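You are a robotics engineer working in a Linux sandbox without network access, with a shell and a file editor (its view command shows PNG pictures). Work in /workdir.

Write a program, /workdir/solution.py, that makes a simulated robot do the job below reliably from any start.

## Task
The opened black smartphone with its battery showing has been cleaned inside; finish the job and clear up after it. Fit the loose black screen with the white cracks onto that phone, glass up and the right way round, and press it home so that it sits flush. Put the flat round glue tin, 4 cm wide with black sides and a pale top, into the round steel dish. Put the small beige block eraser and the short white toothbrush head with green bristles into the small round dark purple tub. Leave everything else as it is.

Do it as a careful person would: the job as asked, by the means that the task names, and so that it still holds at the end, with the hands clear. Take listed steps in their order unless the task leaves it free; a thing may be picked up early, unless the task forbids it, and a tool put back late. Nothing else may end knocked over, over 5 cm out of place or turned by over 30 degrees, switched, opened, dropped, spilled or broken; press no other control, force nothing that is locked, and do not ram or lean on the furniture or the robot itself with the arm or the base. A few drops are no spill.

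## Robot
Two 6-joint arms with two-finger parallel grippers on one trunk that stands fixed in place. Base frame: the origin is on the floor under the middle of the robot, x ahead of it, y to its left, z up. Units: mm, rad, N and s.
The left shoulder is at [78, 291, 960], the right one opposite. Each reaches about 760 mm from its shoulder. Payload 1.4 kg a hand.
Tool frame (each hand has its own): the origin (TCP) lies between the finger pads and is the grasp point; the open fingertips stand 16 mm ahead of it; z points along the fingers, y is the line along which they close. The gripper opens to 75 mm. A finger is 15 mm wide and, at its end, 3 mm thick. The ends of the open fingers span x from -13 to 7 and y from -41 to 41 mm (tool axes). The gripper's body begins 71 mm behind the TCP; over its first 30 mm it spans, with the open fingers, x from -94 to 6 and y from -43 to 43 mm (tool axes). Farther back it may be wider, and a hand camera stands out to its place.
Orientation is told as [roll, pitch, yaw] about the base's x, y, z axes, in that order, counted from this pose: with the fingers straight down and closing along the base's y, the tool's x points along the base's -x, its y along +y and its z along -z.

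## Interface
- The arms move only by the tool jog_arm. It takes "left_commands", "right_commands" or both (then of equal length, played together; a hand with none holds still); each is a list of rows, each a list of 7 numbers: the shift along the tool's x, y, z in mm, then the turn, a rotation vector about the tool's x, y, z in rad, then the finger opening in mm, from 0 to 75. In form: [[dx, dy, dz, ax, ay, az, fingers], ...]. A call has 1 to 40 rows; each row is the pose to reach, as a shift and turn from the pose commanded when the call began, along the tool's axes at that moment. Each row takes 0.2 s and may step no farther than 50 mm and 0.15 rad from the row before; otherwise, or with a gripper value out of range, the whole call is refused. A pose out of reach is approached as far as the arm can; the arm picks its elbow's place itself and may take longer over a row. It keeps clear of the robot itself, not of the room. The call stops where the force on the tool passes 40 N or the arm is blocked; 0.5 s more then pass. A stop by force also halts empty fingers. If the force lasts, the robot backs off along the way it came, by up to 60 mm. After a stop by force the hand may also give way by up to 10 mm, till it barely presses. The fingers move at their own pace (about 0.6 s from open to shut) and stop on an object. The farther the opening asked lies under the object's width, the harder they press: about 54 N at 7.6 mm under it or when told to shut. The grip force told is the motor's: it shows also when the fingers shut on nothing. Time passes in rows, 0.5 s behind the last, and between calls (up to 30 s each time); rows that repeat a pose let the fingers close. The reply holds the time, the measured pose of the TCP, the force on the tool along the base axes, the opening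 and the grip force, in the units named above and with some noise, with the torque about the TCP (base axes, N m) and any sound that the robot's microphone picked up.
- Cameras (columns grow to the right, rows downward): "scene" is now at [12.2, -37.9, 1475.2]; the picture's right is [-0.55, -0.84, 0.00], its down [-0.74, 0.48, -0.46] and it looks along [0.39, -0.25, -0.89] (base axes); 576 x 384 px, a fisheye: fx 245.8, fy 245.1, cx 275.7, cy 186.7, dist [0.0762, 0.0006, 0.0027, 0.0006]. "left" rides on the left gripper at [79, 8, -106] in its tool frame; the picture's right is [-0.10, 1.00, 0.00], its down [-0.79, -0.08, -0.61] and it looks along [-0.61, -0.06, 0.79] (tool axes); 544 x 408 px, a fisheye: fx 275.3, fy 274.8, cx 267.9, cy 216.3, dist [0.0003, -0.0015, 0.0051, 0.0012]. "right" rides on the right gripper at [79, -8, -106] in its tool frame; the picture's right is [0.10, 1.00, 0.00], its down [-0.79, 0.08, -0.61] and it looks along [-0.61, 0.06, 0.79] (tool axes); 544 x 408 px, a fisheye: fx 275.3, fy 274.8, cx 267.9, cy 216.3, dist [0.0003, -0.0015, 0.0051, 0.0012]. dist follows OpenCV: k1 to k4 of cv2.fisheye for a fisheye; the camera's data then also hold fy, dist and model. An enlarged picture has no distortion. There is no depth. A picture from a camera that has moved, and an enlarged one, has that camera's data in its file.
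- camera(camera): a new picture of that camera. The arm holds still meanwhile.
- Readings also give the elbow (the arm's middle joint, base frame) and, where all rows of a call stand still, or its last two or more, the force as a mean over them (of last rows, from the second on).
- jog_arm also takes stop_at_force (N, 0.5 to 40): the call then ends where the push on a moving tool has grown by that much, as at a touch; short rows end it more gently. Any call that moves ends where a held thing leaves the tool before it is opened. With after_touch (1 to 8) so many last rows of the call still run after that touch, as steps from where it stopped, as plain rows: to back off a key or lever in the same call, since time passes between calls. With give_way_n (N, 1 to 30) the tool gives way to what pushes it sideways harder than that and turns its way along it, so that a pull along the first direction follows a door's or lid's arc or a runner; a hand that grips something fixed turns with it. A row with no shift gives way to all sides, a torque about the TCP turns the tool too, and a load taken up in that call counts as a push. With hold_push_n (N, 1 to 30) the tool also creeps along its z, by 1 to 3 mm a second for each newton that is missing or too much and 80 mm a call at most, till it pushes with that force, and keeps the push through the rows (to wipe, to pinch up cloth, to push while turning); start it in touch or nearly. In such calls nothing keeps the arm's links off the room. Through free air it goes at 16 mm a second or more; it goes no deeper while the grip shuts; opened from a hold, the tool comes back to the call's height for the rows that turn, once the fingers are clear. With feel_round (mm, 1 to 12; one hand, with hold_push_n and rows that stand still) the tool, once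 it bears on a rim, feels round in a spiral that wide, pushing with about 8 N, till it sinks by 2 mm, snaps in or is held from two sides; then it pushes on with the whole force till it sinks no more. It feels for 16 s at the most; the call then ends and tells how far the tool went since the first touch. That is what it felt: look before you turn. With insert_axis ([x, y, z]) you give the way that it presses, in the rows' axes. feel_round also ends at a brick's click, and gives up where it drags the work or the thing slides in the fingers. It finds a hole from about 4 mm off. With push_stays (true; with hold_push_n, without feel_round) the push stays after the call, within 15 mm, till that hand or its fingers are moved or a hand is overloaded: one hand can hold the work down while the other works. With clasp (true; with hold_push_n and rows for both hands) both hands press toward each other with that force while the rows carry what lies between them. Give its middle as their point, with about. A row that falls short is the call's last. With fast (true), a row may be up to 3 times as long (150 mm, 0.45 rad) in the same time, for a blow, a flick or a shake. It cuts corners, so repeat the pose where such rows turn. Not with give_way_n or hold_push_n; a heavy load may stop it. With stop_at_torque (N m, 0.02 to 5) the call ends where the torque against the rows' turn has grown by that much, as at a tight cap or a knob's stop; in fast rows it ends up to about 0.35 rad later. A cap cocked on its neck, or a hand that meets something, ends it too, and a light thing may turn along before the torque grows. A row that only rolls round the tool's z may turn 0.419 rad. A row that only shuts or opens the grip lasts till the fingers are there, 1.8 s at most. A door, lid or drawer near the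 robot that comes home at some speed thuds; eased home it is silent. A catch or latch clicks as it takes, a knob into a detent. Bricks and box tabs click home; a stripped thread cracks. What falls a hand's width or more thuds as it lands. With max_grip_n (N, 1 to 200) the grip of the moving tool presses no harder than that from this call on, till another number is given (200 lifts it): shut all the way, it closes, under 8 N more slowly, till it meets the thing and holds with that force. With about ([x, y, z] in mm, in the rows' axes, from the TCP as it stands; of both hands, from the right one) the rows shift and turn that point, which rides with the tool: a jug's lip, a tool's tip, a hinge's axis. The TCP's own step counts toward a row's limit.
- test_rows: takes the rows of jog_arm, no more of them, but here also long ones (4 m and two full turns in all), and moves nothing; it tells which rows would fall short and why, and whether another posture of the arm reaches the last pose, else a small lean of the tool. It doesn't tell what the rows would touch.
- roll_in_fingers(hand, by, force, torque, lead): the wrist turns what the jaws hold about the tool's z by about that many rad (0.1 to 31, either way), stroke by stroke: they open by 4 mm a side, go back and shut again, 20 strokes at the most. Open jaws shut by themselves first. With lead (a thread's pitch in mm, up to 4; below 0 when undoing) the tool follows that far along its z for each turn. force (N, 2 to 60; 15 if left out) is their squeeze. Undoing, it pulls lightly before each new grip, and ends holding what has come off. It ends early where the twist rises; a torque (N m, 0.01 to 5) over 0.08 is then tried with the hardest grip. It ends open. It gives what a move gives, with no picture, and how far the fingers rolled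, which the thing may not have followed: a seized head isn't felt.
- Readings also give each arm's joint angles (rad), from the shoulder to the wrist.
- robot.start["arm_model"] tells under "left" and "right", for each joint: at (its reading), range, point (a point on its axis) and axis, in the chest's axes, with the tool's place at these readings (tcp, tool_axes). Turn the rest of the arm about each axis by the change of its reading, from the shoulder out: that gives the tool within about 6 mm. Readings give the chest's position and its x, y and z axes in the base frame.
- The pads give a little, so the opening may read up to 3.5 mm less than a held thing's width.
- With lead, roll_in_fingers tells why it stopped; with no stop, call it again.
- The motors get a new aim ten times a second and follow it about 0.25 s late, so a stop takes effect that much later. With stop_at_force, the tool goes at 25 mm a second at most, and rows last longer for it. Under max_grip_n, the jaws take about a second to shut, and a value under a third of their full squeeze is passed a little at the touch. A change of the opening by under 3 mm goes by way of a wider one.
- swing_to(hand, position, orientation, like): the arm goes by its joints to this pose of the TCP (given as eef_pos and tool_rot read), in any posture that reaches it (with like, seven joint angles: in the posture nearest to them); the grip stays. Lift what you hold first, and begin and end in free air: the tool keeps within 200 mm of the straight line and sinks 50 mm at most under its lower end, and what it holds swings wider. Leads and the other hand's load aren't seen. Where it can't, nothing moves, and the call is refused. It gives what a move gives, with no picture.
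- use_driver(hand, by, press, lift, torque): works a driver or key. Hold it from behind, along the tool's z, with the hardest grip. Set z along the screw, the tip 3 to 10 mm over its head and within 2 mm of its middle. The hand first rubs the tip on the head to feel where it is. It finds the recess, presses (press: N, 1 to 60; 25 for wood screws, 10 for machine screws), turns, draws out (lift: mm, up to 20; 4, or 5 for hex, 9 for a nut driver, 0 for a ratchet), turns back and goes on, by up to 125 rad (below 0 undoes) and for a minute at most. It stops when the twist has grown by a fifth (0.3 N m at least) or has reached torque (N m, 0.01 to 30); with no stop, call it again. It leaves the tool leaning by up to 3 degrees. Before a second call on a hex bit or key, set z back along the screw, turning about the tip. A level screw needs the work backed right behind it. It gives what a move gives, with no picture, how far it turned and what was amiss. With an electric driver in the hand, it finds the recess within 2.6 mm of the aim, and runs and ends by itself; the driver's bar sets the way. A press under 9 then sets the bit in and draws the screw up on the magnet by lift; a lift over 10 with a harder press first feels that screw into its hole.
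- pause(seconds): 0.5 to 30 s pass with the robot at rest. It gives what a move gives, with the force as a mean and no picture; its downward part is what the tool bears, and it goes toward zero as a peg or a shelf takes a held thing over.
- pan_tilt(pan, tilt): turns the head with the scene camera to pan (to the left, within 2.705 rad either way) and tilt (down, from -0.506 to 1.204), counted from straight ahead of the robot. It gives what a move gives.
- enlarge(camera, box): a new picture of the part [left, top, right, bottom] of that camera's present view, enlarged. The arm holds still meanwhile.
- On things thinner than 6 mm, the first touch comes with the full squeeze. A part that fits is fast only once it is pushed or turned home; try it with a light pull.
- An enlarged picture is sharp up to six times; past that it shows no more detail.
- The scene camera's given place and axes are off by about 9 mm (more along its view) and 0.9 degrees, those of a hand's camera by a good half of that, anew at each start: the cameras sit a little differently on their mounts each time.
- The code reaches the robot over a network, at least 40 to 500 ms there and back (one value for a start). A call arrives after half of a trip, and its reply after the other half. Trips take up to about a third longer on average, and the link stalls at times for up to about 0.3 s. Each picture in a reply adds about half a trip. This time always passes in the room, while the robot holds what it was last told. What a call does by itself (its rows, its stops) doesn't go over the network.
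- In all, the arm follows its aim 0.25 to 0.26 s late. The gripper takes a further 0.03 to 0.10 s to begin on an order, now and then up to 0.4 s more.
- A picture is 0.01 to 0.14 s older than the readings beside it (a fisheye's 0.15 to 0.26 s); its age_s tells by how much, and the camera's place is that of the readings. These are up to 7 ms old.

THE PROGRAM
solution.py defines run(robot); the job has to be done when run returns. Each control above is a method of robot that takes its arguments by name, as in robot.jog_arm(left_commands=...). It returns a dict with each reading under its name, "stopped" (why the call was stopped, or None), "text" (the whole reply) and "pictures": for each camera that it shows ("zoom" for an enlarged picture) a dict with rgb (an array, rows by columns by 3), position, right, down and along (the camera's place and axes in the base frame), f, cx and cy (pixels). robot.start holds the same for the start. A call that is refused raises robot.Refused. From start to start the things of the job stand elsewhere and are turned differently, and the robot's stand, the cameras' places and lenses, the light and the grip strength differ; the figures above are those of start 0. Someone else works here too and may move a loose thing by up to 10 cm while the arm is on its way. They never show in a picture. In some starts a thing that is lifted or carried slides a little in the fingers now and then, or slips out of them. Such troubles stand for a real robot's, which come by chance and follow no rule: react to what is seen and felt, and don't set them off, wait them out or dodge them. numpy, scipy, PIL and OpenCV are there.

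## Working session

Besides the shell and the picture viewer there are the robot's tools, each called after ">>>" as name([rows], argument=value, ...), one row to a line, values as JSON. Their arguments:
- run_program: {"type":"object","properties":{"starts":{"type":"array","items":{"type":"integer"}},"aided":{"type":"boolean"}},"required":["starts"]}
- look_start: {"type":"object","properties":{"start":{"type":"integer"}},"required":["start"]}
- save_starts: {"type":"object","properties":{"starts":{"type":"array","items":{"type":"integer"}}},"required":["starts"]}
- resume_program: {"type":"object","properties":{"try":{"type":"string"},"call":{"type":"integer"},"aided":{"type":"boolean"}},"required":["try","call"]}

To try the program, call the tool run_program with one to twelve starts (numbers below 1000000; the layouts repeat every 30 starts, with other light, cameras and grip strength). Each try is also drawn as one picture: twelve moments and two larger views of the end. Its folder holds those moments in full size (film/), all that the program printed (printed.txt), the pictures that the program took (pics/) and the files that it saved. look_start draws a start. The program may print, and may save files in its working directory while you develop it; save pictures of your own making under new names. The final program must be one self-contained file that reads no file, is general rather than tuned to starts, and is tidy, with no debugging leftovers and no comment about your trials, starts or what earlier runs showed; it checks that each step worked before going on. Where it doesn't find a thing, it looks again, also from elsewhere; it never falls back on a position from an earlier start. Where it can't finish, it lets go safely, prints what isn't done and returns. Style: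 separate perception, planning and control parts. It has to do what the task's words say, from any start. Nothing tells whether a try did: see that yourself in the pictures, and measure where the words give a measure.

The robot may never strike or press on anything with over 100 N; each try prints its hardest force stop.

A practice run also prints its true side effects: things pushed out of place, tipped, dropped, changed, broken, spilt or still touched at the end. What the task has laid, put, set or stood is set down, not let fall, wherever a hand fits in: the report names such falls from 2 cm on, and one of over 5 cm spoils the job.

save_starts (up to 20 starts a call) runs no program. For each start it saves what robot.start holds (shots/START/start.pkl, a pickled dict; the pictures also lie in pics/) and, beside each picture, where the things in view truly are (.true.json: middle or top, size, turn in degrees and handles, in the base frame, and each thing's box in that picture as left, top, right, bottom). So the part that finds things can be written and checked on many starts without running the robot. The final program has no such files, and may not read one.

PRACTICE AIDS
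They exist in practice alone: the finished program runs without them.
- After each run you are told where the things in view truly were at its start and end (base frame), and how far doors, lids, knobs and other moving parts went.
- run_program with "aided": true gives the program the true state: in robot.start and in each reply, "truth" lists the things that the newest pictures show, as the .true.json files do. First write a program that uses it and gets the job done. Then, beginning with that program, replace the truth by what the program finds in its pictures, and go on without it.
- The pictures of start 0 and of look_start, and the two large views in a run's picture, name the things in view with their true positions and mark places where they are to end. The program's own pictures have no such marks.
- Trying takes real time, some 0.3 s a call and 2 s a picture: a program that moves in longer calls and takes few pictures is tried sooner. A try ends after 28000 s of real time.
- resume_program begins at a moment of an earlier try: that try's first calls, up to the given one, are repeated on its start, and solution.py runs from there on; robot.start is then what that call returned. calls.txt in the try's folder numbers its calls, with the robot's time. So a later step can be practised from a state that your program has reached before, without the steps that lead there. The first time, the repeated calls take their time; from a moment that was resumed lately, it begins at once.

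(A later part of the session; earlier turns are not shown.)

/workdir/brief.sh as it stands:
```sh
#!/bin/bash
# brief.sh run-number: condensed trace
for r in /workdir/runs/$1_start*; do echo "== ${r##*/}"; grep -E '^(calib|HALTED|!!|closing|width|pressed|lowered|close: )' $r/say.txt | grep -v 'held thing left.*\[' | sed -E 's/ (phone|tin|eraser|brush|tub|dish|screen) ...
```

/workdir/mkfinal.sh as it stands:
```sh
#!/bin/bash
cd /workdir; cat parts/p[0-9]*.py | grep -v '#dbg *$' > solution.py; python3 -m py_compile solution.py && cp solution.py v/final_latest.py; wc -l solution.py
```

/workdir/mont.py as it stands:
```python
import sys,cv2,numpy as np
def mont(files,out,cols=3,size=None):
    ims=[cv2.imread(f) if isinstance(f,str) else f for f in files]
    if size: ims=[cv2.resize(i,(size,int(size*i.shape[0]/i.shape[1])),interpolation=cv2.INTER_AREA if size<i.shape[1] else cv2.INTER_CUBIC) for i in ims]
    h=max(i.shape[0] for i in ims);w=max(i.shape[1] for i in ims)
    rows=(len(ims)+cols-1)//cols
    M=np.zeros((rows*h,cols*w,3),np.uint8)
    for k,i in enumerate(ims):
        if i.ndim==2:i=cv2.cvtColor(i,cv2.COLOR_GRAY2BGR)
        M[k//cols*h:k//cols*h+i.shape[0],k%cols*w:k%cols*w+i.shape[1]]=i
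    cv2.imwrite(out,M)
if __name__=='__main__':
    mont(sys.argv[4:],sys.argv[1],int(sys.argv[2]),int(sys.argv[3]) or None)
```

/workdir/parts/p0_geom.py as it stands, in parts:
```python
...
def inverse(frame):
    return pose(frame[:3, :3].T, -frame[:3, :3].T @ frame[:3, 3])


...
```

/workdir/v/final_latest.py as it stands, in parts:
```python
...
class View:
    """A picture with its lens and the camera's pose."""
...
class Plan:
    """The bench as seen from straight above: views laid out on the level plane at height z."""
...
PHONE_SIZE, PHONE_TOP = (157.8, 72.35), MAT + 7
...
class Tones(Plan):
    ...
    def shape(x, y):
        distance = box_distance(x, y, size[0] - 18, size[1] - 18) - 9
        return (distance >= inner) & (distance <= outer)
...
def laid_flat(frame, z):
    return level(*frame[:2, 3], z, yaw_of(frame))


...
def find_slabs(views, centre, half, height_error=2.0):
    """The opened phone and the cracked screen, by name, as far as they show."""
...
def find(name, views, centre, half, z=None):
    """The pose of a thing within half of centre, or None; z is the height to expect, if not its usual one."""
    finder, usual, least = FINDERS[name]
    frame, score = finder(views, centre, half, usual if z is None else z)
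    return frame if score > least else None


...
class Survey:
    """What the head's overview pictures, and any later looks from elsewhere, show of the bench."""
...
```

>>> run_program(starts=[30,31,32,33,34,35,36,37])

```text
start 30: the program ran to its end; ended at 364 s after 196 calls; force stops 0; side effects: none; picture: runs/028_start30/film.png
truly, at the start (base frame, mm): cracked phone middle [459.0, -44.0, 766.0], turned -93.0 degrees; UV glue tin middle [465.0, 95.0, 768.0], turned -90.0 degrees; screw dish top [658.0, 35.0, 784.0], turned -90.0 degrees; rubber eraser middle [581.0, -55.0, 773.0], turned -90.0 degrees; screw tub middle [386.0, 94.0, 781.0], turned 5.0 degrees; toothbrush head middle [523.0, 94.0, 769.0], turned -43.0 degrees; cracked screen middle [383.0, -40.0, 765.0], turned -92.0 degrees; steel spatula middle [408.0, -204.0, 765.0], turned 54.0 degrees; phone battery middle [458.0, -54.0, 766.0], turned -93.0 degrees; black tweezers arm middle [446.0, -199.0, 767.0], turned to 3.0 degrees (shut 3.0, open 0.0); black tweezers middle [453.0, -195.0, 764.0], turned 29.0 degrees; glue crumb middle [397.0, -269.0, 764.0], turned -90.0 degrees; glue syringe plunger middle [467.0, -208.0, 766.0], slid to 0.0 (shut 0.0, open 19.0); glue syringe middle [499.0, -189.0, 766.0], turned -150.0 degrees; flux syringe plunger middle [437.0, -290.0, 766.0], slid to 0.0 (shut 0.0, open 19.0); steel spudger middle [492.0, -230.0, 766.0], turned 23.0 degrees
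truly, at the end (base frame, mm): cracked phone middle [460.0, -44.0, 766.0], turned -93.0 degrees; UV glue tin middle [633.0, 41.0, 790.0], turned -156.0 degrees; screw dish top [658.0, 35.0, 784.0], turned -90.0 degrees; rubber eraser middle [392.0, 98.0, 773.0], turned -63.0 degrees; screw tub middle [386.0, 94.0, 781.0], turned 5.0 degrees; toothbrush head middle [389.0, 95.0, 784.0], turned -46.0 degrees; laminator lid middle [486.0, 452.0, 861.0], turned to -0.0 degrees (shut 0.0, open 100.0); tape wad middle [391.0, 292.0, 761.0], turned -90.0 degrees; data plug middle [391.0, -331.0, 768.0], turned 165.0 degrees; glue crumb middle [397.0, -269.0, 764.0], turned -90.0 degrees; abrasive pad middle [408.0, -363.0, 767.0], turned -91.0 degrees; vacuum laminator middle [485.0, 452.0, 806.0], turned -90.0 degrees; flux syringe plunger middle [437.0, -290.0, 766.0], slid to 0.0 (shut 0.0, open 19.0); steel spatula middle [408.0, -204.0, 765.0], turned 54.0 degrees
truly, parts that move: black tweezers arm turns from 3 (shut) to 0 (open) degrees: 3 at the start, 3 to 3 on the way, 3 at the end; glue syringe plunger slides from 0 (shut) to 19 (open) mm: 0 at the start, 0 to 0 on the way, 0 at the end; flux syringe plunger slides from 0 (shut) to 19 (open) mm: 0 at the start, 0 to 0 on the way, 0 at the end; laminator power switch turns from -12 (shut) to 12 (open) degrees: -12 at the start, -12 to -12 on the way, -12 at the end; laminator lid turns from 0 (shut) to 100 (open) degrees: -0 at the start, -0 to -0 on the way, -0 at the end; laminator start button slides from 0 (shut) to 2 (open) mm: -0 at the start, -0 to -0 on the way, -0 at the end
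Starting over: stopped in row 5 (right hand): the held thing left the tool; the commanded pose is now the measured one
The job is done.

start 31: the program ran to its end; ended at 325 s after 169 calls; force stops 0; side effects: none; picture: runs/028_start31/film.png
truly, at the start (base frame, mm): cracked phone middle [459.0, -44.0, 766.0], turned -93.0 degrees; UV glue tin middle [465.0, 95.0, 768.0], turned -90.0 degrees; screw dish top [658.0, 35.0, 784.0], turned -90.0 degrees; rubber eraser middle [581.0, -55.0, 773.0], turned -90.0 degrees; screw tub middle [396.0, 93.0, 780.0], turned -3.0 degrees; toothbrush head middle [523.0, 94.0, 769.0], turned -43.0 degrees; cracked screen middle [383.0, -40.0, 765.0], turned -92.0 degrees; steel spatula middle [408.0, -204.0, 765.0], turned 54.0 degrees; phone battery middle [458.0, -54.0, 766.0], turned -93.0 degrees; black tweezers arm middle [446.0, -199.0, 767.0], turned to 3.0 degrees (shut 3.0, open 0.0); black tweezers middle [453.0, -195.0, 764.0], turned 29.0 degrees; tape wad middle [391.0, 292.0, 761.0], turned -90.0 degrees; glue crumb middle [397.0, -269.0, 764.0], turned -90.0 degrees; glue syringe middle [499.0, -189.0, 766.0], turned -150.0 degrees; backlight panel middle [476.0, 225.0, 761.0], turned -177.0 degrees; flux syringe plunger middle [437.0, -290.0, 766.0], slid to 0.0 (shut 0.0, open 19.0)
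truly, at the end (base frame, mm): cracked phone middle [460.0, -44.0, 766.0], turned -93.0 degrees; UV glue tin middle [642.0, 26.0, 790.0], turned -162.0 degrees; screw dish top [658.0, 35.0, 784.0], turned -90.0 degrees; rubber eraser middle [398.0, 95.0, 773.0], turned -65.0 degrees; screw tub middle [396.0, 93.0, 780.0], turned -3.0 degrees; toothbrush head middle [392.0, 98.0, 783.0], turned -49.0 degrees; laminator lid middle [486.0, 452.0, 861.0], turned to -0.0 degrees (shut 0.0, open 100.0); data plug middle [391.0, -331.0, 768.0], turned 165.0 degrees; glue crumb middle [397.0, -269.0, 764.0], turned -90.0 degrees; abrasive pad middle [408.0, -363.0, 767.0], turned -91.0 degrees; flux syringe plunger middle [437.0, -290.0, 766.0], slid to 0.0 (shut 0.0, open 19.0); tape wad middle [391.0, 292.0, 761.0], turned -90.0 degrees; steel spatula middle [408.0, -204.0, 765.0], turned 54.0 degrees; contact strip middle [394.0, 277.0, 760.0], turned -90.0 degrees; steel tweezers arm middle [463.0, -308.0, 767.0], turned to 3.0 degrees (shut 3.0, open 0.0); steel tweezers middle [469.0, -306.0, 764.0], turned 16.0 degrees
truly, parts that move: black tweezers arm turns from 3 (shut) to 0 (open) degrees: 3 at the start, 3 to 3 on the way, 3 at the end; flux syringe plunger slides from 0 (shut) to 19 (open) mm: 0 at the start, 0 to 0 on the way, 0 at the end; laminator power switch turns from -12 (shut) to 12 (open) degrees: -12 at the start, -12 to -12 on the way, -12 at the end; laminator lid turns from 0 (shut) to 100 (open) degrees: -0 at the start, -0 to -0 on the way, -0 at the end; laminator start button slides from 0 (shut) to 2 (open) mm: -0 at the start, -0 to -0 on the way, -0 at the end; steel tweezers arm turns from 3 (shut) to 0 (open) degrees: 3 at the start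, 3 to 3 on the way, 3 at the end; glue syringe plunger slides from 0 (shut) to 19 (open) mm: 0 at the start, 0 to 0 on the way, 0 at the end
Starting over: the brush has moved
The job is done.

start 32: the program ran to its end; ended at 309 s after 147 calls; force stops 0; side effects: none; picture: runs/028_start32/film.png
truly, at the start (base frame, mm): cracked phone middle [409.0, -44.0, 766.0], turned -93.0 degrees; UV glue tin middle [415.0, 95.0, 768.0], turned -90.0 degrees; screw dish top [608.0, 35.0, 784.0], turned -90.0 degrees; rubber eraser middle [531.0, -55.0, 773.0], turned -90.0 degrees; screw tub middle [339.0, 86.0, 780.0], turned -176.0 degrees; toothbrush head middle [473.0, 94.0, 769.0], turned -43.0 degrees; steel spatula middle [358.0, -204.0, 765.0], turned 54.0 degrees; tape wad middle [341.0, 292.0, 761.0], turned -90.0 degrees; cracked screen middle [333.0, -40.0, 765.0], turned -92.0 degrees; black tweezers arm middle [396.0, -199.0, 767.0], turned to 3.0 degrees (shut 3.0, open 0.0); backlight panel middle [426.0, 225.0, 761.0], turned -177.0 degrees; black tweezers middle [403.0, -195.0, 764.0], turned 29.0 degrees; glue syringe plunger middle [417.0, -208.0, 766.0], slid to 0.0 (shut 0.0, open 19.0); phone battery middle [408.0, -54.0, 766.0], turned -93.0 degrees; glue crumb middle [347.0, -269.0, 764.0], turned -90.0 degrees; glue syringe middle [449.0, -189.0, 766.0], turned -150.0 degrees
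truly, at the end (base frame, mm): cracked phone middle [409.0, -44.0, 766.0], turned -93.0 degrees; UV glue tin middle [587.0, 24.0, 790.0], turned -107.0 degrees; screw dish top [608.0, 35.0, 784.0], turned -90.0 degrees; rubber eraser middle [339.0, 84.0, 772.0], turned -51.0 degrees; screw tub middle [339.0, 86.0, 780.0], turned -176.0 degrees; toothbrush head middle [335.0, 92.0, 783.0], turned -38.0 degrees; laminator lid middle [436.0, 452.0, 861.0], turned to -0.0 degrees (shut 0.0, open 100.0); data plug middle [341.0, -331.0, 768.0], turned 165.0 degrees; glue crumb middle [347.0, -269.0, 764.0], turned -90.0 degrees; abrasive pad middle [358.0, -363.0, 767.0], turned -91.0 degrees; flux syringe plunger middle [387.0, -290.0, 766.0], slid to 0.0 (shut 0.0, open 19.0); steel tweezers arm middle [413.0, -308.0, 767.0], turned to 3.0 degrees (shut 3.0, open 0.0); tape wad middle [341.0, 292.0, 761.0], turned -90.0 degrees; steel spatula middle [358.0, -204.0, 765.0], turned 54.0 degrees; contact strip middle [338.0, 279.0, 760.0], turned -90.0 degrees; flux syringe middle [424.0, -279.0, 766.0], turned -164.0 degrees
truly, parts that move: black tweezers arm turns from 3 (shut) to 0 (open) degrees: 3 at the start, 3 to 3 on the way, 3 at the end; glue syringe plunger slides from 0 (shut) to 19 (open) mm: 0 at the start, 0 to 0 on the way, 0 at the end; flux syringe plunger slides from 0 (shut) to 19 (open) mm: 0 at the start, 0 to 0 on the way, 0 at the end; laminator lid turns from 0 (shut) to 100 (open) degrees: -0 at the start, -0 to -0 on the way, -0 at the end; laminator power switch turns from -12 (shut) to 12 (open) degrees: -12 at the start, -12 to -12 on the way, -12 at the end; laminator start button slides from 0 (shut) to 2 (open) mm: -0 at the start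, -0 to -0 on the way, -0 at the end; steel tweezers arm turns from 3 (shut) to 0 (open) degrees: 3 at the start, 3 to 3 on the way, 3 at the end
The job is done.

start 33: the program ran to its end; ended at 291 s after 150 calls; force stops 0; side effects: none; picture: runs/028_start33/film.png
truly, at the start (base frame, mm): cracked phone middle [459.0, -44.0, 766.0], turned -93.0 degrees; UV glue tin middle [465.0, 95.0, 768.0], turned -90.0 degrees; screw dish top [658.0, 35.0, 784.0], turned -90.0 degrees; rubber eraser middle [581.0, -55.0, 773.0], turned -90.0 degrees; screw tub middle [384.0, 88.0, 781.0], turned -78.0 degrees; toothbrush head middle [523.0, 94.0, 769.0], turned -43.0 degrees; tape wad middle [391.0, 292.0, 761.0], turned -90.0 degrees; cracked screen middle [383.0, -40.0, 765.0], turned -92.0 degrees; backlight panel middle [476.0, 225.0, 761.0], turned -177.0 degrees; steel spatula middle [408.0, -204.0, 765.0], turned 54.0 degrees; charging port flex middle [534.0, 116.0, 766.0], turned -118.0 degrees; phone battery middle [458.0, -54.0, 766.0], turned -93.0 degrees; laminator power switch middle [347.0, 425.0, 809.0], turned to -12.0 degrees (shut -12.0, open 12.0); black tweezers arm middle [446.0, -199.0, 767.0], turned to 3.0 degrees (shut 3.0, open 0.0); black tweezers middle [453.0, -195.0, 764.0], turned 29.0 degrees; glue syringe middle [499.0, -189.0, 766.0], turned -150.0 degrees
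truly, at the end (base frame, mm): cracked phone middle [459.0, -44.0, 766.0], turned -93.0 degrees; UV glue tin middle [641.0, 26.0, 790.0], turned -105.0 degrees; screw dish top [658.0, 35.0, 784.0], turned -90.0 degrees; rubber eraser middle [388.0, 90.0, 773.0], turned -65.0 degrees; screw tub middle [384.0, 88.0, 781.0], turned -78.0 degrees; toothbrush head middle [382.0, 90.0, 784.0], turned -45.0 degrees; laminator lid middle [486.0, 452.0, 861.0], turned to -0.0 degrees (shut 0.0, open 100.0); data plug middle [391.0, -331.0, 768.0], turned 165.0 degrees; glue crumb middle [397.0, -269.0, 764.0], turned -90.0 degrees; abrasive pad middle [408.0, -363.0, 767.0], turned -91.0 degrees; tape wad middle [391.0, 292.0, 761.0], turned -90.0 degrees; contact strip middle [388.0, 279.0, 760.0], turned -90.0 degrees; contact strip middle [394.0, 277.0, 760.0], turned -90.0 degrees; flux syringe plunger middle [437.0, -290.0, 766.0], slid to 0.0 (shut 0.0, open 19.0); steel spatula middle [408.0, -204.0, 765.0], turned 54.0 degrees; steel tweezers arm middle [463.0, -308.0, 767.0], turned to 3.0 degrees (shut 3.0, open 0.0)
truly, parts that move: laminator power switch turns from -12 (shut) to 12 (open) degrees: -12 at the start, -12 to -12 on the way, -12 at the end; black tweezers arm turns from 3 (shut) to 0 (open) degrees: 3 at the start, 3 to 3 on the way, 3 at the end; flux syringe plunger slides from 0 (shut) to 19 (open) mm: 0 at the start, 0 to 0 on the way, 0 at the end; laminator lid turns from 0 (shut) to 100 (open) degrees: -0 at the start, -0 to -0 on the way, -0 at the end; laminator start button slides from 0 (shut) to 2 (open) mm: -0 at the start, -0 to -0 on the way, -0 at the end; steel tweezers arm turns from 3 (shut) to 0 (open) degrees: 3 at the start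, 3 to 3 on the way, 3 at the end; glue syringe plunger slides from 0 (shut) to 19 (open) mm: 0 at the start, 0 to 0 on the way, 0 at the end
The job is done.

start 34: the program ran to its end; ended at 364 s after 179 calls; force stops 0; side effects: none; picture: runs/028_start34/film.png
truly, at the start (base frame, mm): cracked phone middle [459.0, -94.0, 766.0], turned -93.0 degrees; UV glue tin middle [465.0, 45.0, 768.0], turned -90.0 degrees; screw dish top [658.0, -15.0, 784.0], turned -90.0 degrees; rubber eraser middle [581.0, -105.0, 773.0], turned -90.0 degrees; screw tub middle [383.0, 35.0, 780.0], turned -91.0 degrees; toothbrush head middle [523.0, 44.0, 769.0], turned -43.0 degrees; cracked screen middle [383.0, -90.0, 765.0], turned -92.0 degrees; steel spatula middle [408.0, -254.0, 765.0], turned 54.0 degrees; tape wad middle [391.0, 242.0, 761.0], turned -90.0 degrees; phone battery middle [458.0, -104.0, 766.0], turned -93.0 degrees; black tweezers arm middle [446.0, -249.0, 767.0], turned to 3.0 degrees (shut 3.0, open 0.0); black tweezers middle [453.0, -245.0, 764.0], turned 29.0 degrees; backlight panel middle [476.0, 175.0, 761.0], turned -177.0 degrees; glue crumb middle [397.0, -319.0, 764.0], turned -90.0 degrees; glue syringe plunger middle [467.0, -258.0, 766.0], slid to 0.0 (shut 0.0, open 19.0); glue syringe middle [499.0, -239.0, 766.0], turned -150.0 degrees
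truly, at the end (base frame, mm): cracked phone middle [460.0, -94.0, 766.0], turned -93.0 degrees; UV glue tin middle [640.0, -25.0, 790.0], turned -105.0 degrees; screw dish top [658.0, -15.0, 784.0], turned -90.0 degrees; rubber eraser middle [380.0, 33.0, 772.0], turned -60.0 degrees; screw tub middle [383.0, 35.0, 780.0], turned -91.0 degrees; toothbrush head middle [385.0, 46.0, 785.0], turned -39.0 degrees; laminator lid middle [486.0, 402.0, 861.0], turned to -0.0 degrees (shut 0.0, open 100.0); vacuum laminator middle [485.0, 402.0, 806.0], turned -90.0 degrees; glue crumb middle [397.0, -319.0, 764.0], turned -90.0 degrees; data plug middle [391.0, -381.0, 768.0], turned 165.0 degrees; tape wad middle [391.0, 242.0, 761.0], turned -90.0 degrees; contact strip middle [388.0, 229.0, 760.0], turned -90.0 degrees; steel spatula middle [408.0, -254.0, 765.0], turned 54.0 degrees; contact strip middle [394.0, 227.0, 760.0], turned -90.0 degrees; flux syringe plunger middle [437.0, -340.0, 766.0], slid to 0.0 (shut 0.0, open 19.0); abrasive pad middle [408.0, -413.0, 767.0], turned -91.0 degrees
truly, parts that move: black tweezers arm turns from 3 (shut) to 0 (open) degrees: 3 at the start, 3 to 3 on the way, 3 at the end; glue syringe plunger slides from 0 (shut) to 19 (open) mm: 0 at the start, 0 to 0 on the way, 0 at the end; flux syringe plunger slides from 0 (shut) to 19 (open) mm: 0 at the start, 0 to 0 on the way, 0 at the end; laminator power switch turns from -12 (shut) to 12 (open) degrees: -12 at the start, -12 to -12 on the way, -12 at the end; laminator lid turns from 0 (shut) to 100 (open) degrees: -0 at the start, -0 to -0 on the way, -0 at the end; laminator start button slides from 0 (shut) to 2 (open) mm: -0 at the start, -0 to -0 on the way, -0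 at the end; three key slides from 0 (shut) to 1 (open) mm: -0 at the start, -0 to -0 on the way, -0 at the end; six key slides from 0 (shut) to 1 (open) mm: -0 at the start, -0 to -0 on the way, -0 at the end
Starting over: the brush has moved
The job is done.

start 35: the program ran to its end; ended at 337 s after 149 calls; force stops 0; side effects: none; picture: runs/028_start35/film.png
truly, at the start (base frame, mm): cracked phone middle [459.0, 6.0, 766.0], turned -93.0 degrees; UV glue tin middle [465.0, 145.0, 768.0], turned -90.0 degrees; screw dish top [658.0, 85.0, 784.0], turned -90.0 degrees; rubber eraser middle [581.0, -5.0, 773.0], turned -90.0 degrees; screw tub middle [390.0, 135.0, 779.0], turned 178.0 degrees; toothbrush head middle [523.0, 144.0, 769.0], turned -43.0 degrees; steel spatula middle [408.0, -154.0, 765.0], turned 54.0 degrees; black tweezers arm middle [446.0, -149.0, 767.0], turned to 3.0 degrees (shut 3.0, open 0.0); glue crumb middle [397.0, -219.0, 764.0], turned -90.0 degrees; black tweezers middle [453.0, -145.0, 764.0], turned 29.0 degrees; cracked screen middle [383.0, 10.0, 765.0], turned -92.0 degrees; glue syringe plunger middle [467.0, -158.0, 766.0], slid to 0.0 (shut 0.0, open 19.0); flux syringe plunger middle [437.0, -240.0, 766.0], slid to 0.0 (shut 0.0, open 19.0); glue syringe middle [499.0, -139.0, 766.0], turned -150.0 degrees; phone battery middle [458.0, -4.0, 766.0], turned -93.0 degrees; data plug middle [391.0, -281.0, 768.0], turned 165.0 degrees
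truly, at the end (base frame, mm): cracked phone middle [460.0, 6.0, 766.0], turned -93.0 degrees; UV glue tin middle [637.0, 89.0, 790.0], turned -157.0 degrees; screw dish top [658.0, 85.0, 784.0], turned -90.0 degrees; rubber eraser middle [390.0, 137.0, 771.0], turned -103.0 degrees; screw tub middle [390.0, 135.0, 779.0], turned 178.0 degrees; toothbrush head middle [389.0, 137.0, 782.0], turned -30.0 degrees; data plug middle [391.0, -281.0, 768.0], turned 165.0 degrees; abrasive pad middle [408.0, -313.0, 767.0], turned -91.0 degrees; laminator lid middle [486.0, 502.0, 861.0], turned to -0.0 degrees (shut 0.0, open 100.0); glue crumb middle [397.0, -219.0, 764.0], turned -90.0 degrees; contact strip middle [388.0, 329.0, 760.0], turned -90.0 degrees; contact strip middle [394.0, 327.0, 760.0], turned -90.0 degrees; tape wad middle [391.0, 342.0, 761.0], turned -90.0 degrees; flux syringe plunger middle [437.0, -240.0, 766.0], slid to 0.0 (shut 0.0, open 19.0); steel tweezers arm middle [463.0, -258.0, 767.0], turned to 3.0 degrees (shut 3.0, open 0.0); steel tweezers middle [469.0, -256.0, 764.0], turned 16.0 degrees
truly, parts that move: black tweezers arm turns from 3 (shut) to 0 (open) degrees: 3 at the start, 3 to 3 on the way, 3 at the end; glue syringe plunger slides from 0 (shut) to 19 (open) mm: 0 at the start, 0 to 0 on the way, 0 at the end; flux syringe plunger slides from 0 (shut) to 19 (open) mm: 0 at the start, 0 to 0 on the way, 0 at the end; laminator power switch turns from -12 (shut) to 12 (open) degrees: -12 at the start, -12 to -12 on the way, -12 at the end; laminator lid turns from 0 (shut) to 100 (open) degrees: -0 at the start, -0 to -0 on the way, -0 at the end; laminator start button slides from 0 (shut) to 2 (open) mm: -0 at the start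, -0 to -0 on the way, -0 at the end; steel tweezers arm turns from 3 (shut) to 0 (open) degrees: 3 at the start, 3 to 3 on the way, 3 at the end
The job is done.

start 36: the program ran to its end; ended at 300 s after 152 calls; force stops 0; side effects: none; picture: runs/028_start36/film.png
truly, at the start (base frame, mm): cracked phone middle [459.0, -44.0, 766.0], turned -93.0 degrees; UV glue tin middle [465.0, 95.0, 768.0], turned -90.0 degrees; screw dish top [658.0, 35.0, 784.0], turned -90.0 degrees; rubber eraser middle [581.0, -55.0, 773.0], turned -90.0 degrees; screw tub middle [397.0, 84.0, 779.0], turned 178.0 degrees; toothbrush head middle [523.0, 94.0, 769.0], turned -43.0 degrees; tape wad middle [391.0, 292.0, 761.0], turned -90.0 degrees; backlight panel middle [476.0, 225.0, 761.0], turned -177.0 degrees; cracked screen middle [383.0, -40.0, 765.0], turned -92.0 degrees; steel spatula middle [408.0, -204.0, 765.0], turned 54.0 degrees; laminator power switch middle [347.0, 425.0, 809.0], turned to -12.0 degrees (shut -12.0, open 12.0); charging port flex middle [534.0, 116.0, 766.0], turned -118.0 degrees; black tweezers arm middle [446.0, -199.0, 767.0], turned to 3.0 degrees (shut 3.0, open 0.0); black tweezers middle [453.0, -195.0, 764.0], turned 29.0 degrees; glue crumb middle [397.0, -269.0, 764.0], turned -90.0 degrees; phone battery middle [458.0, -54.0, 766.0], turned -93.0 degrees
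truly, at the end (base frame, mm): cracked phone middle [459.0, -44.0, 766.0], turned -93.0 degrees; UV glue tin middle [638.0, 41.0, 790.0], turned -110.0 degrees; screw dish top [658.0, 35.0, 784.0], turned -90.0 degrees; rubber eraser middle [395.0, 84.0, 771.0], turned -67.0 degrees; screw tub middle [397.0, 84.0, 779.0], turned 178.0 degrees; toothbrush head middle [394.0, 90.0, 782.0], turned -40.0 degrees; laminator lid middle [486.0, 452.0, 861.0], turned to -0.0 degrees (shut 0.0, open 100.0); tape wad middle [391.0, 292.0, 761.0], turned -90.0 degrees; contact strip middle [388.0, 279.0, 760.0], turned -90.0 degrees; data plug middle [391.0, -331.0, 768.0], turned 165.0 degrees; contact strip middle [394.0, 277.0, 760.0], turned -90.0 degrees; glue crumb middle [397.0, -269.0, 764.0], turned -90.0 degrees; abrasive pad middle [408.0, -363.0, 767.0], turned -91.0 degrees; flux syringe plunger middle [437.0, -290.0, 766.0], slid to 0.0 (shut 0.0, open 19.0); steel spatula middle [408.0, -204.0, 765.0], turned 54.0 degrees; vacuum laminator middle [485.0, 452.0, 806.0], turned -90.0 degrees
truly, parts that move: laminator power switch turns from -12 (shut) to 12 (open) degrees: -12 at the start, -12 to -12 on the way, -12 at the end; black tweezers arm turns from 3 (shut) to 0 (open) degrees: 3 at the start, 3 to 3 on the way, 3 at the end; glue syringe plunger slides from 0 (shut) to 19 (open) mm: 0 at the start, 0 to 0 on the way, 0 at the end; flux syringe plunger slides from 0 (shut) to 19 (open) mm: 0 at the start, 0 to 0 on the way, 0 at the end; laminator lid turns from 0 (shut) to 100 (open) degrees: -0 at the start, -0 to -0 on the way, -0 at the end; laminator start button slides from 0 (shut) to 2 (open) mm: -0 at the start, -0 to -0 on the way, -0 at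 the end; steel tweezers arm turns from 3 (shut) to 0 (open) degrees: 3 at the start, 3 to 3 on the way, 3 at the end
The job is done.

start 37: the program ran to its end; ended at 314 s after 144 calls; force stops 0; side effects: none; picture: runs/028_start37/film.png
truly, at the start (base frame, mm): cracked phone middle [459.0, -94.0, 766.0], turned -93.0 degrees; UV glue tin middle [458.0, 25.0, 768.0], turned 180.0 degrees; screw dish top [658.0, -15.0, 784.0], turned -90.0 degrees; rubber eraser middle [581.0, -105.0, 773.0], turned -90.0 degrees; screw tub middle [390.0, 49.0, 780.0], turned -90.0 degrees; toothbrush head middle [523.0, 44.0, 769.0], turned -43.0 degrees; cracked screen middle [383.0, -90.0, 765.0], turned -92.0 degrees; tape wad middle [391.0, 242.0, 761.0], turned -90.0 degrees; steel spatula middle [408.0, -254.0, 765.0], turned 54.0 degrees; phone battery middle [458.0, -104.0, 766.0], turned -93.0 degrees; black tweezers arm middle [446.0, -249.0, 767.0], turned to 3.0 degrees (shut 3.0, open 0.0); black tweezers middle [453.0, -245.0, 764.0], turned 29.0 degrees; backlight panel middle [476.0, 175.0, 761.0], turned -177.0 degrees; glue crumb middle [397.0, -319.0, 764.0], turned -90.0 degrees; laminator power switch middle [347.0, 375.0, 809.0], turned to -12.0 degrees (shut -12.0, open 12.0); glue syringe plunger middle [467.0, -258.0, 766.0], slid to 0.0 (shut 0.0, open 19.0)
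truly, at the end (base frame, mm): cracked phone middle [460.0, -94.0, 766.0], turned -93.0 degrees; UV glue tin middle [643.0, -21.0, 790.0], turned 97.0 degrees; screw dish top [658.0, -15.0, 784.0], turned -90.0 degrees; rubber eraser middle [390.0, 48.0, 773.0], turned -61.0 degrees; screw tub middle [390.0, 49.0, 780.0], turned -90.0 degrees; toothbrush head middle [389.0, 53.0, 784.0], turned -33.0 degrees; laminator lid middle [486.0, 402.0, 861.0], turned to -0.0 degrees (shut 0.0, open 100.0); glue crumb middle [397.0, -319.0, 764.0], turned -90.0 degrees; vacuum laminator middle [485.0, 402.0, 806.0], turned -90.0 degrees; tape wad middle [391.0, 242.0, 761.0], turned -90.0 degrees; data plug middle [391.0, -381.0, 768.0], turned 165.0 degrees; contact strip middle [388.0, 229.0, 760.0], turned -90.0 degrees; steel spatula middle [408.0, -254.0, 765.0], turned 54.0 degrees; contact strip middle [394.0, 227.0, 760.0], turned -90.0 degrees; flux syringe plunger middle [437.0, -340.0, 766.0], slid to 0.0 (shut 0.0, open 19.0); abrasive pad middle [408.0, -413.0, 767.0], turned -91.0 degrees
truly, parts that move: black tweezers arm turns from 3 (shut) to 0 (open) degrees: 3 at the start, 3 to 3 on the way, 3 at the end; laminator power switch turns from -12 (shut) to 12 (open) degrees: -12 at the start, -12 to -12 on the way, -12 at the end; glue syringe plunger slides from 0 (shut) to 19 (open) mm: 0 at the start, 0 to 0 on the way, 0 at the end; flux syringe plunger slides from 0 (shut) to 19 (open) mm: 0 at the start, 0 to 0 on the way, 0 at the end; laminator lid turns from 0 (shut) to 100 (open) degrees: -0 at the start, -0 to -0 on the way, -0 at the end; laminator start button slides from 0 (shut) to 2 (open) mm: -0 at the start, -0 to -0 on the way, -0 at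 the end; three key slides from 0 (shut) to 1 (open) mm: -0 at the start, -0 to -0 on the way, -0 at the end; six key slides from 0 (shut) to 1 (open) mm: -0 at the start, -0 to -0 on the way, -0 at the end
The job is done.
```

View /workdir/runs/028_start34/film.png

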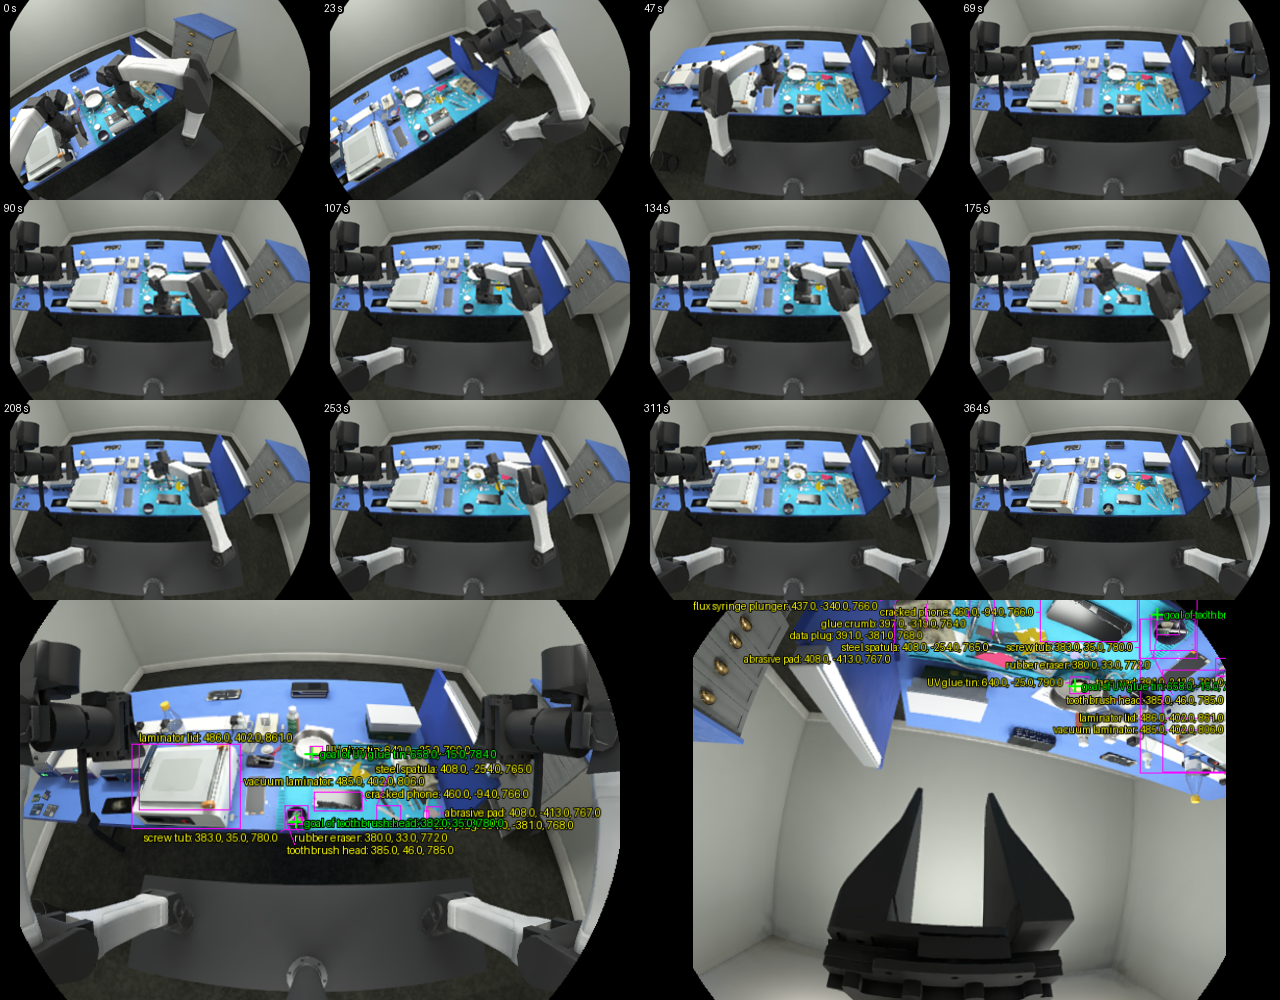

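```bash
cd /workdir && ./brief.sh 028; ls runs/028_start34 runs/028_start34/film
```

```text
== 028_start30
calib 0.89|calib 0.9|closing at [1.3 1. 3.6] |width 69.3|HALTED stopped in row 5 (right hand): the held thing left the tool; th|closing at [-0.9 -0.2 3.1] |width 69.3|pressed 0| ['heard: snap']|pressed 1|width 40.9 |lowered [1.8 -0.1 -0.5]|width 25.7 |lowered [0.8 -0.7 2.2]|width 8.9 |lowered [-3. 0.9 -3.8]|
== 028_start31
calib 0.9|calib 0.9|closing at [0.6 0.4 2.2] |width 69.3| ['heard: snap']|pressed 1|width 40.6 |lowered [0. 0.8 -0.9]|width 25.8 |lowered [-0.1 -0.9 -0.3]|HALTED the brush has moved|width 9.3 |lowered [-0.7 0.5 0.2]|
== 028_start32
calib 0.91|calib 0.92|closing at [1.6 1.4 3. ] |width 69.1| ['heard: snap']|pressed 1|width 40.8 |lowered [-0.8 0.6 -1.6]|width 25.9 |lowered [-0.3 -0.5 -0.3]|width 5.2 |lowered [1. 0.1 1.7]|
== 028_start33
calib 0.91|calib 0.92|closing at [0.3 1.4 2.6] |width 69.2| ['heard: snap']|pressed 1|width 40.8 |lowered [-1.5 -0.4 -0.7]|width 26.0 |lowered [0. -0.7 -0.9]|width 8.8 |lowered [0. 0.5 0.5]|
== 028_start34
calib 0.9|calib 0.93|closing at [0.5 0.8 2.6] |width 69.3| ['heard: snap']|pressed 1|width 40.9 |lowered [-0.7 0.6 -1.7]|width 25.5 |lowered [1.5 1.2 0.1]|HALTED the brush has moved|width 9.4 |lowered [0.4 0.7 0.3]|
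== 028_start35
calib 0.91|calib 0.9|closing at [0.6 0.9 3.8] |width 69.2| ['heard: snap']|pressed 1|width 40.7 |lowered [0.2 -0.4 0.4]|width 24.1 |lowered [-0.3 -1. 0.6]|width 5.2 |lowered [-0.5 -0.2 0.5]|
== 028_start36
calib 0.91|calib 0.92|closing at [0.7 1.2 3.4] |width 69.4| ['heard: snap']|pressed 1|width 40.9 |lowered [-0.2 0.2 1.9]|width 26.0 |lowered [2.2 -0.3 0.8]|width 5.0 |lowered [0.6 0.5 0. ]|
== 028_start37
calib 0.89|calib 0.89|closing at [0.5 0.4 2.3] |width 69.3| ['heard: snap']|pressed 1|width 40.9 |lowered [-1.6 -0.2 -2. ]|width 26.1 |lowered [-0.7 -0.8 -1.8]|width 5.3 |lowered [-1. 0.5 0.6]|
runs/028_start34:
calls.txt
film
film.png
log.pkl
pics
printed.txt
say.txt
solution.py

runs/028_start34/film:
00_0s.png
01_23s.png
02_47s.png
03_69s.png
04_90s.png
05_107s.png
06_134s.png
07_175s.png
08_208s.png
09_253s.png
10_311s.png
11_364s.png
```

```bash
cd /workdir; cat dev.py; ls runs/028_start34/pics | tail -16; cat runs/028_start34/pics/$(ls runs/028_start34/pics | tail -2 | head -1); tail -5 runs/028_start34/calls.txt; cat runs/028_start34/printed.txt | head -5 | cut -c1-300
```

```text
import glob,pickle,sys,time
KEPT=[]
def KEEP(*a): KEPT.append(a)
def SAY(*a): print(*a)
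for _f in sorted(glob.glob('/workdir/parts/p[0-9]*.py')): exec(compile(open(_f).read(),_f,'exec'))
from mont import mont
np.set_printoptions(precision=3,suppress=True,linewidth=200)
rpy=lambda r:Rotation.from_euler('xyz',r).as_matrix()@DOWN
tool=lambda r,h:pose(rpy(r[h+'_tool_rot']),r[h+'_eef_pos'])
six=lambda T:np.r_[T[:3,3],np.degrees(turn_vector(T[:3,:3]))]
def draw(view,pts,im=None,col=(0,0,255),k=1):
    if im is None: im=cv2.resize(view.rgb[...,::-1].copy(),None,fx=k,fy=k,interpolation=cv2.INTER_CUBIC)
    for u,v in view.project(pts):
        if abs(u)<5000 and abs(v)<5000: cv2.circle(im,(int(((u+.5)*k-.5)*16),int(((v+.5)*k-.5)*16)),10,col,-1,cv2.LINE_AA,4)
    return im
def calib(log,h):
    vs=[]
    for hh,r,z in log['fing']:
        if hh==h:
            v=View(z);v.pose=vs[0][0].pose if vs else inverse(tool(r,h))@v.pose
            if r[h+'_width']>30: vs.append((v,finger_outline(r[h+'_width'])))
    F,sh=fit_outline(vs,np.eye(4),np.array([5,5,5,.007,.007,.007]),(12,7,3,1.5,.8),brightness)
    return inverse(F)@vs[0][0].pose,sh
def box_outline(frame,eye,L,W,H,c):
    o=Outline.rectangle(L,W,c);e=apply(inverse(frame),eye)
    o.points[np.sum((e-o.points)*o.outward,1)>0,2]=-H
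    return o
def _back(a):
    if isinstance(a,dict) and '_view' in a:
        v=View.__new__(View);v.__dict__.update(a['_view']);return v
    if isinstance(a,list): return [_back(x) for x in a]
    if isinstance(a,dict): return {k:_back(x) for k,x in a.items()}
    return a
def getlog(run):
    L,J=pickle.load(open((glob.glob('/workdir/runs/%s/log.pkl'%run)+glob.glob('/workdir/runs/%s*/log.pkl'%run))[0],'rb'));return _back(L),J
def bgr(v,g=1.0):
    a=np.clip(v.rgb,0,255)[...,::-1]
    return (255*(a/255.)**g).astype(np.uint8)
196_left.json
196_left.png
202_left.json
202_left.png
206_zoom.json
206_zoom.png
207_zoom.json
207_zoom.png
208_zoom.json
208_zoom.png
209_zoom.json
209_zoom.png
210_zoom.json
210_zoom.png
211_zoom.json
211_zoom.png
{"position": [30.5, 0.1, 1482.0], "right": [0.0007, -1.0, 0.0], "down": [-0.8417, -0.0006, -0.5399], "along": [0.5399, 0.0004, -0.8417], "f": 1307.6, "cx": 595.4, "cy": 460.6, "age_s": 0.231}175 362.1 s enlarge
176 362.6 s enlarge
177 362.9 s enlarge
178 363.3 s enlarge
179 363.7 s enlarge
Starting over: the brush has moved
The job is done.
```

```bash
cd /workdir && cat > endcheck.py <<'EOF'
import sys,json,re
from dev import *
def SAY(*a): pass
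rows=[]
for d in sorted(sum([glob.glob('/workdir/runs/%s*'%a if '_' in a else '/workdir/runs/%s_start*'%a) for a in sys.argv[1:]],[]),key=lambda d:int(d.split('start')[1])):
    fs=sorted(glob.glob(d+'/pics/*_zoom.png'))
    def load(fs):
        vs=[]
        for f in fs:
            j=json.load(open(f[:-4]+'.json'));j['rgb']=cv2.imread(f)[...,::-1].copy();vs.append(View(j))
        return vs
    heads=[f for f in fs if json.load(open(f[:-4]+'.json'))['position'][2]>1400]
    first,last=load(heads[:6]),load(heads[-6:])
    ph=find_slabs(first,Survey.CENTRE,Survey.HALF,12)['phone']
    P=laid_flat(ph,PHONE_TOP)@inverse(ph)@first[0].pose
    for v in first+last: v.pose=P
    ph=laid_flat(ph,PHONE_TOP)
    tub=find('tub',first,Survey.CENTRE,Survey.HALF);dish=find('dish',first,Survey.CENTRE,Survey.HALF)
    ims=[]
    for F,half,g in ((ph,(45,90),0.6),(tub,(45,45),0.6*.999),(dish,(81,81),1.08)):
        p=Plan(last,F[:3,3],half,F[2,3],g*0.8)
        im=np.clip(p.rgb,0,255)[...,::-1];im=(255*(im/255)**(0.6 if F is tub else .85)).astype(np.uint8)
        im=np.ascontiguousarray(im.transpose(1,0,2)[::-1,::-1]);im=cv2.resize(im,(int(im.shape[1]*150/im.shape[0]),150),interpolation=cv2.INTER_AREA);ims.append(im)
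    r=np.hstack(ims);r=cv2.resize(r,(600,150));cv2.putText(r,d.split('start')[1],(2,14),0,.55,(0,0,255),2);rows.append(r)
if len(rows)%2: rows.append(rows[0]*0)
cv2.imwrite('v/m.png',np.vstack([np.hstack(rows[i:i+2]) for i in range(0,len(rows),2)]))
EOF
python3 endcheck.py 028
```

```text
(no output)
```

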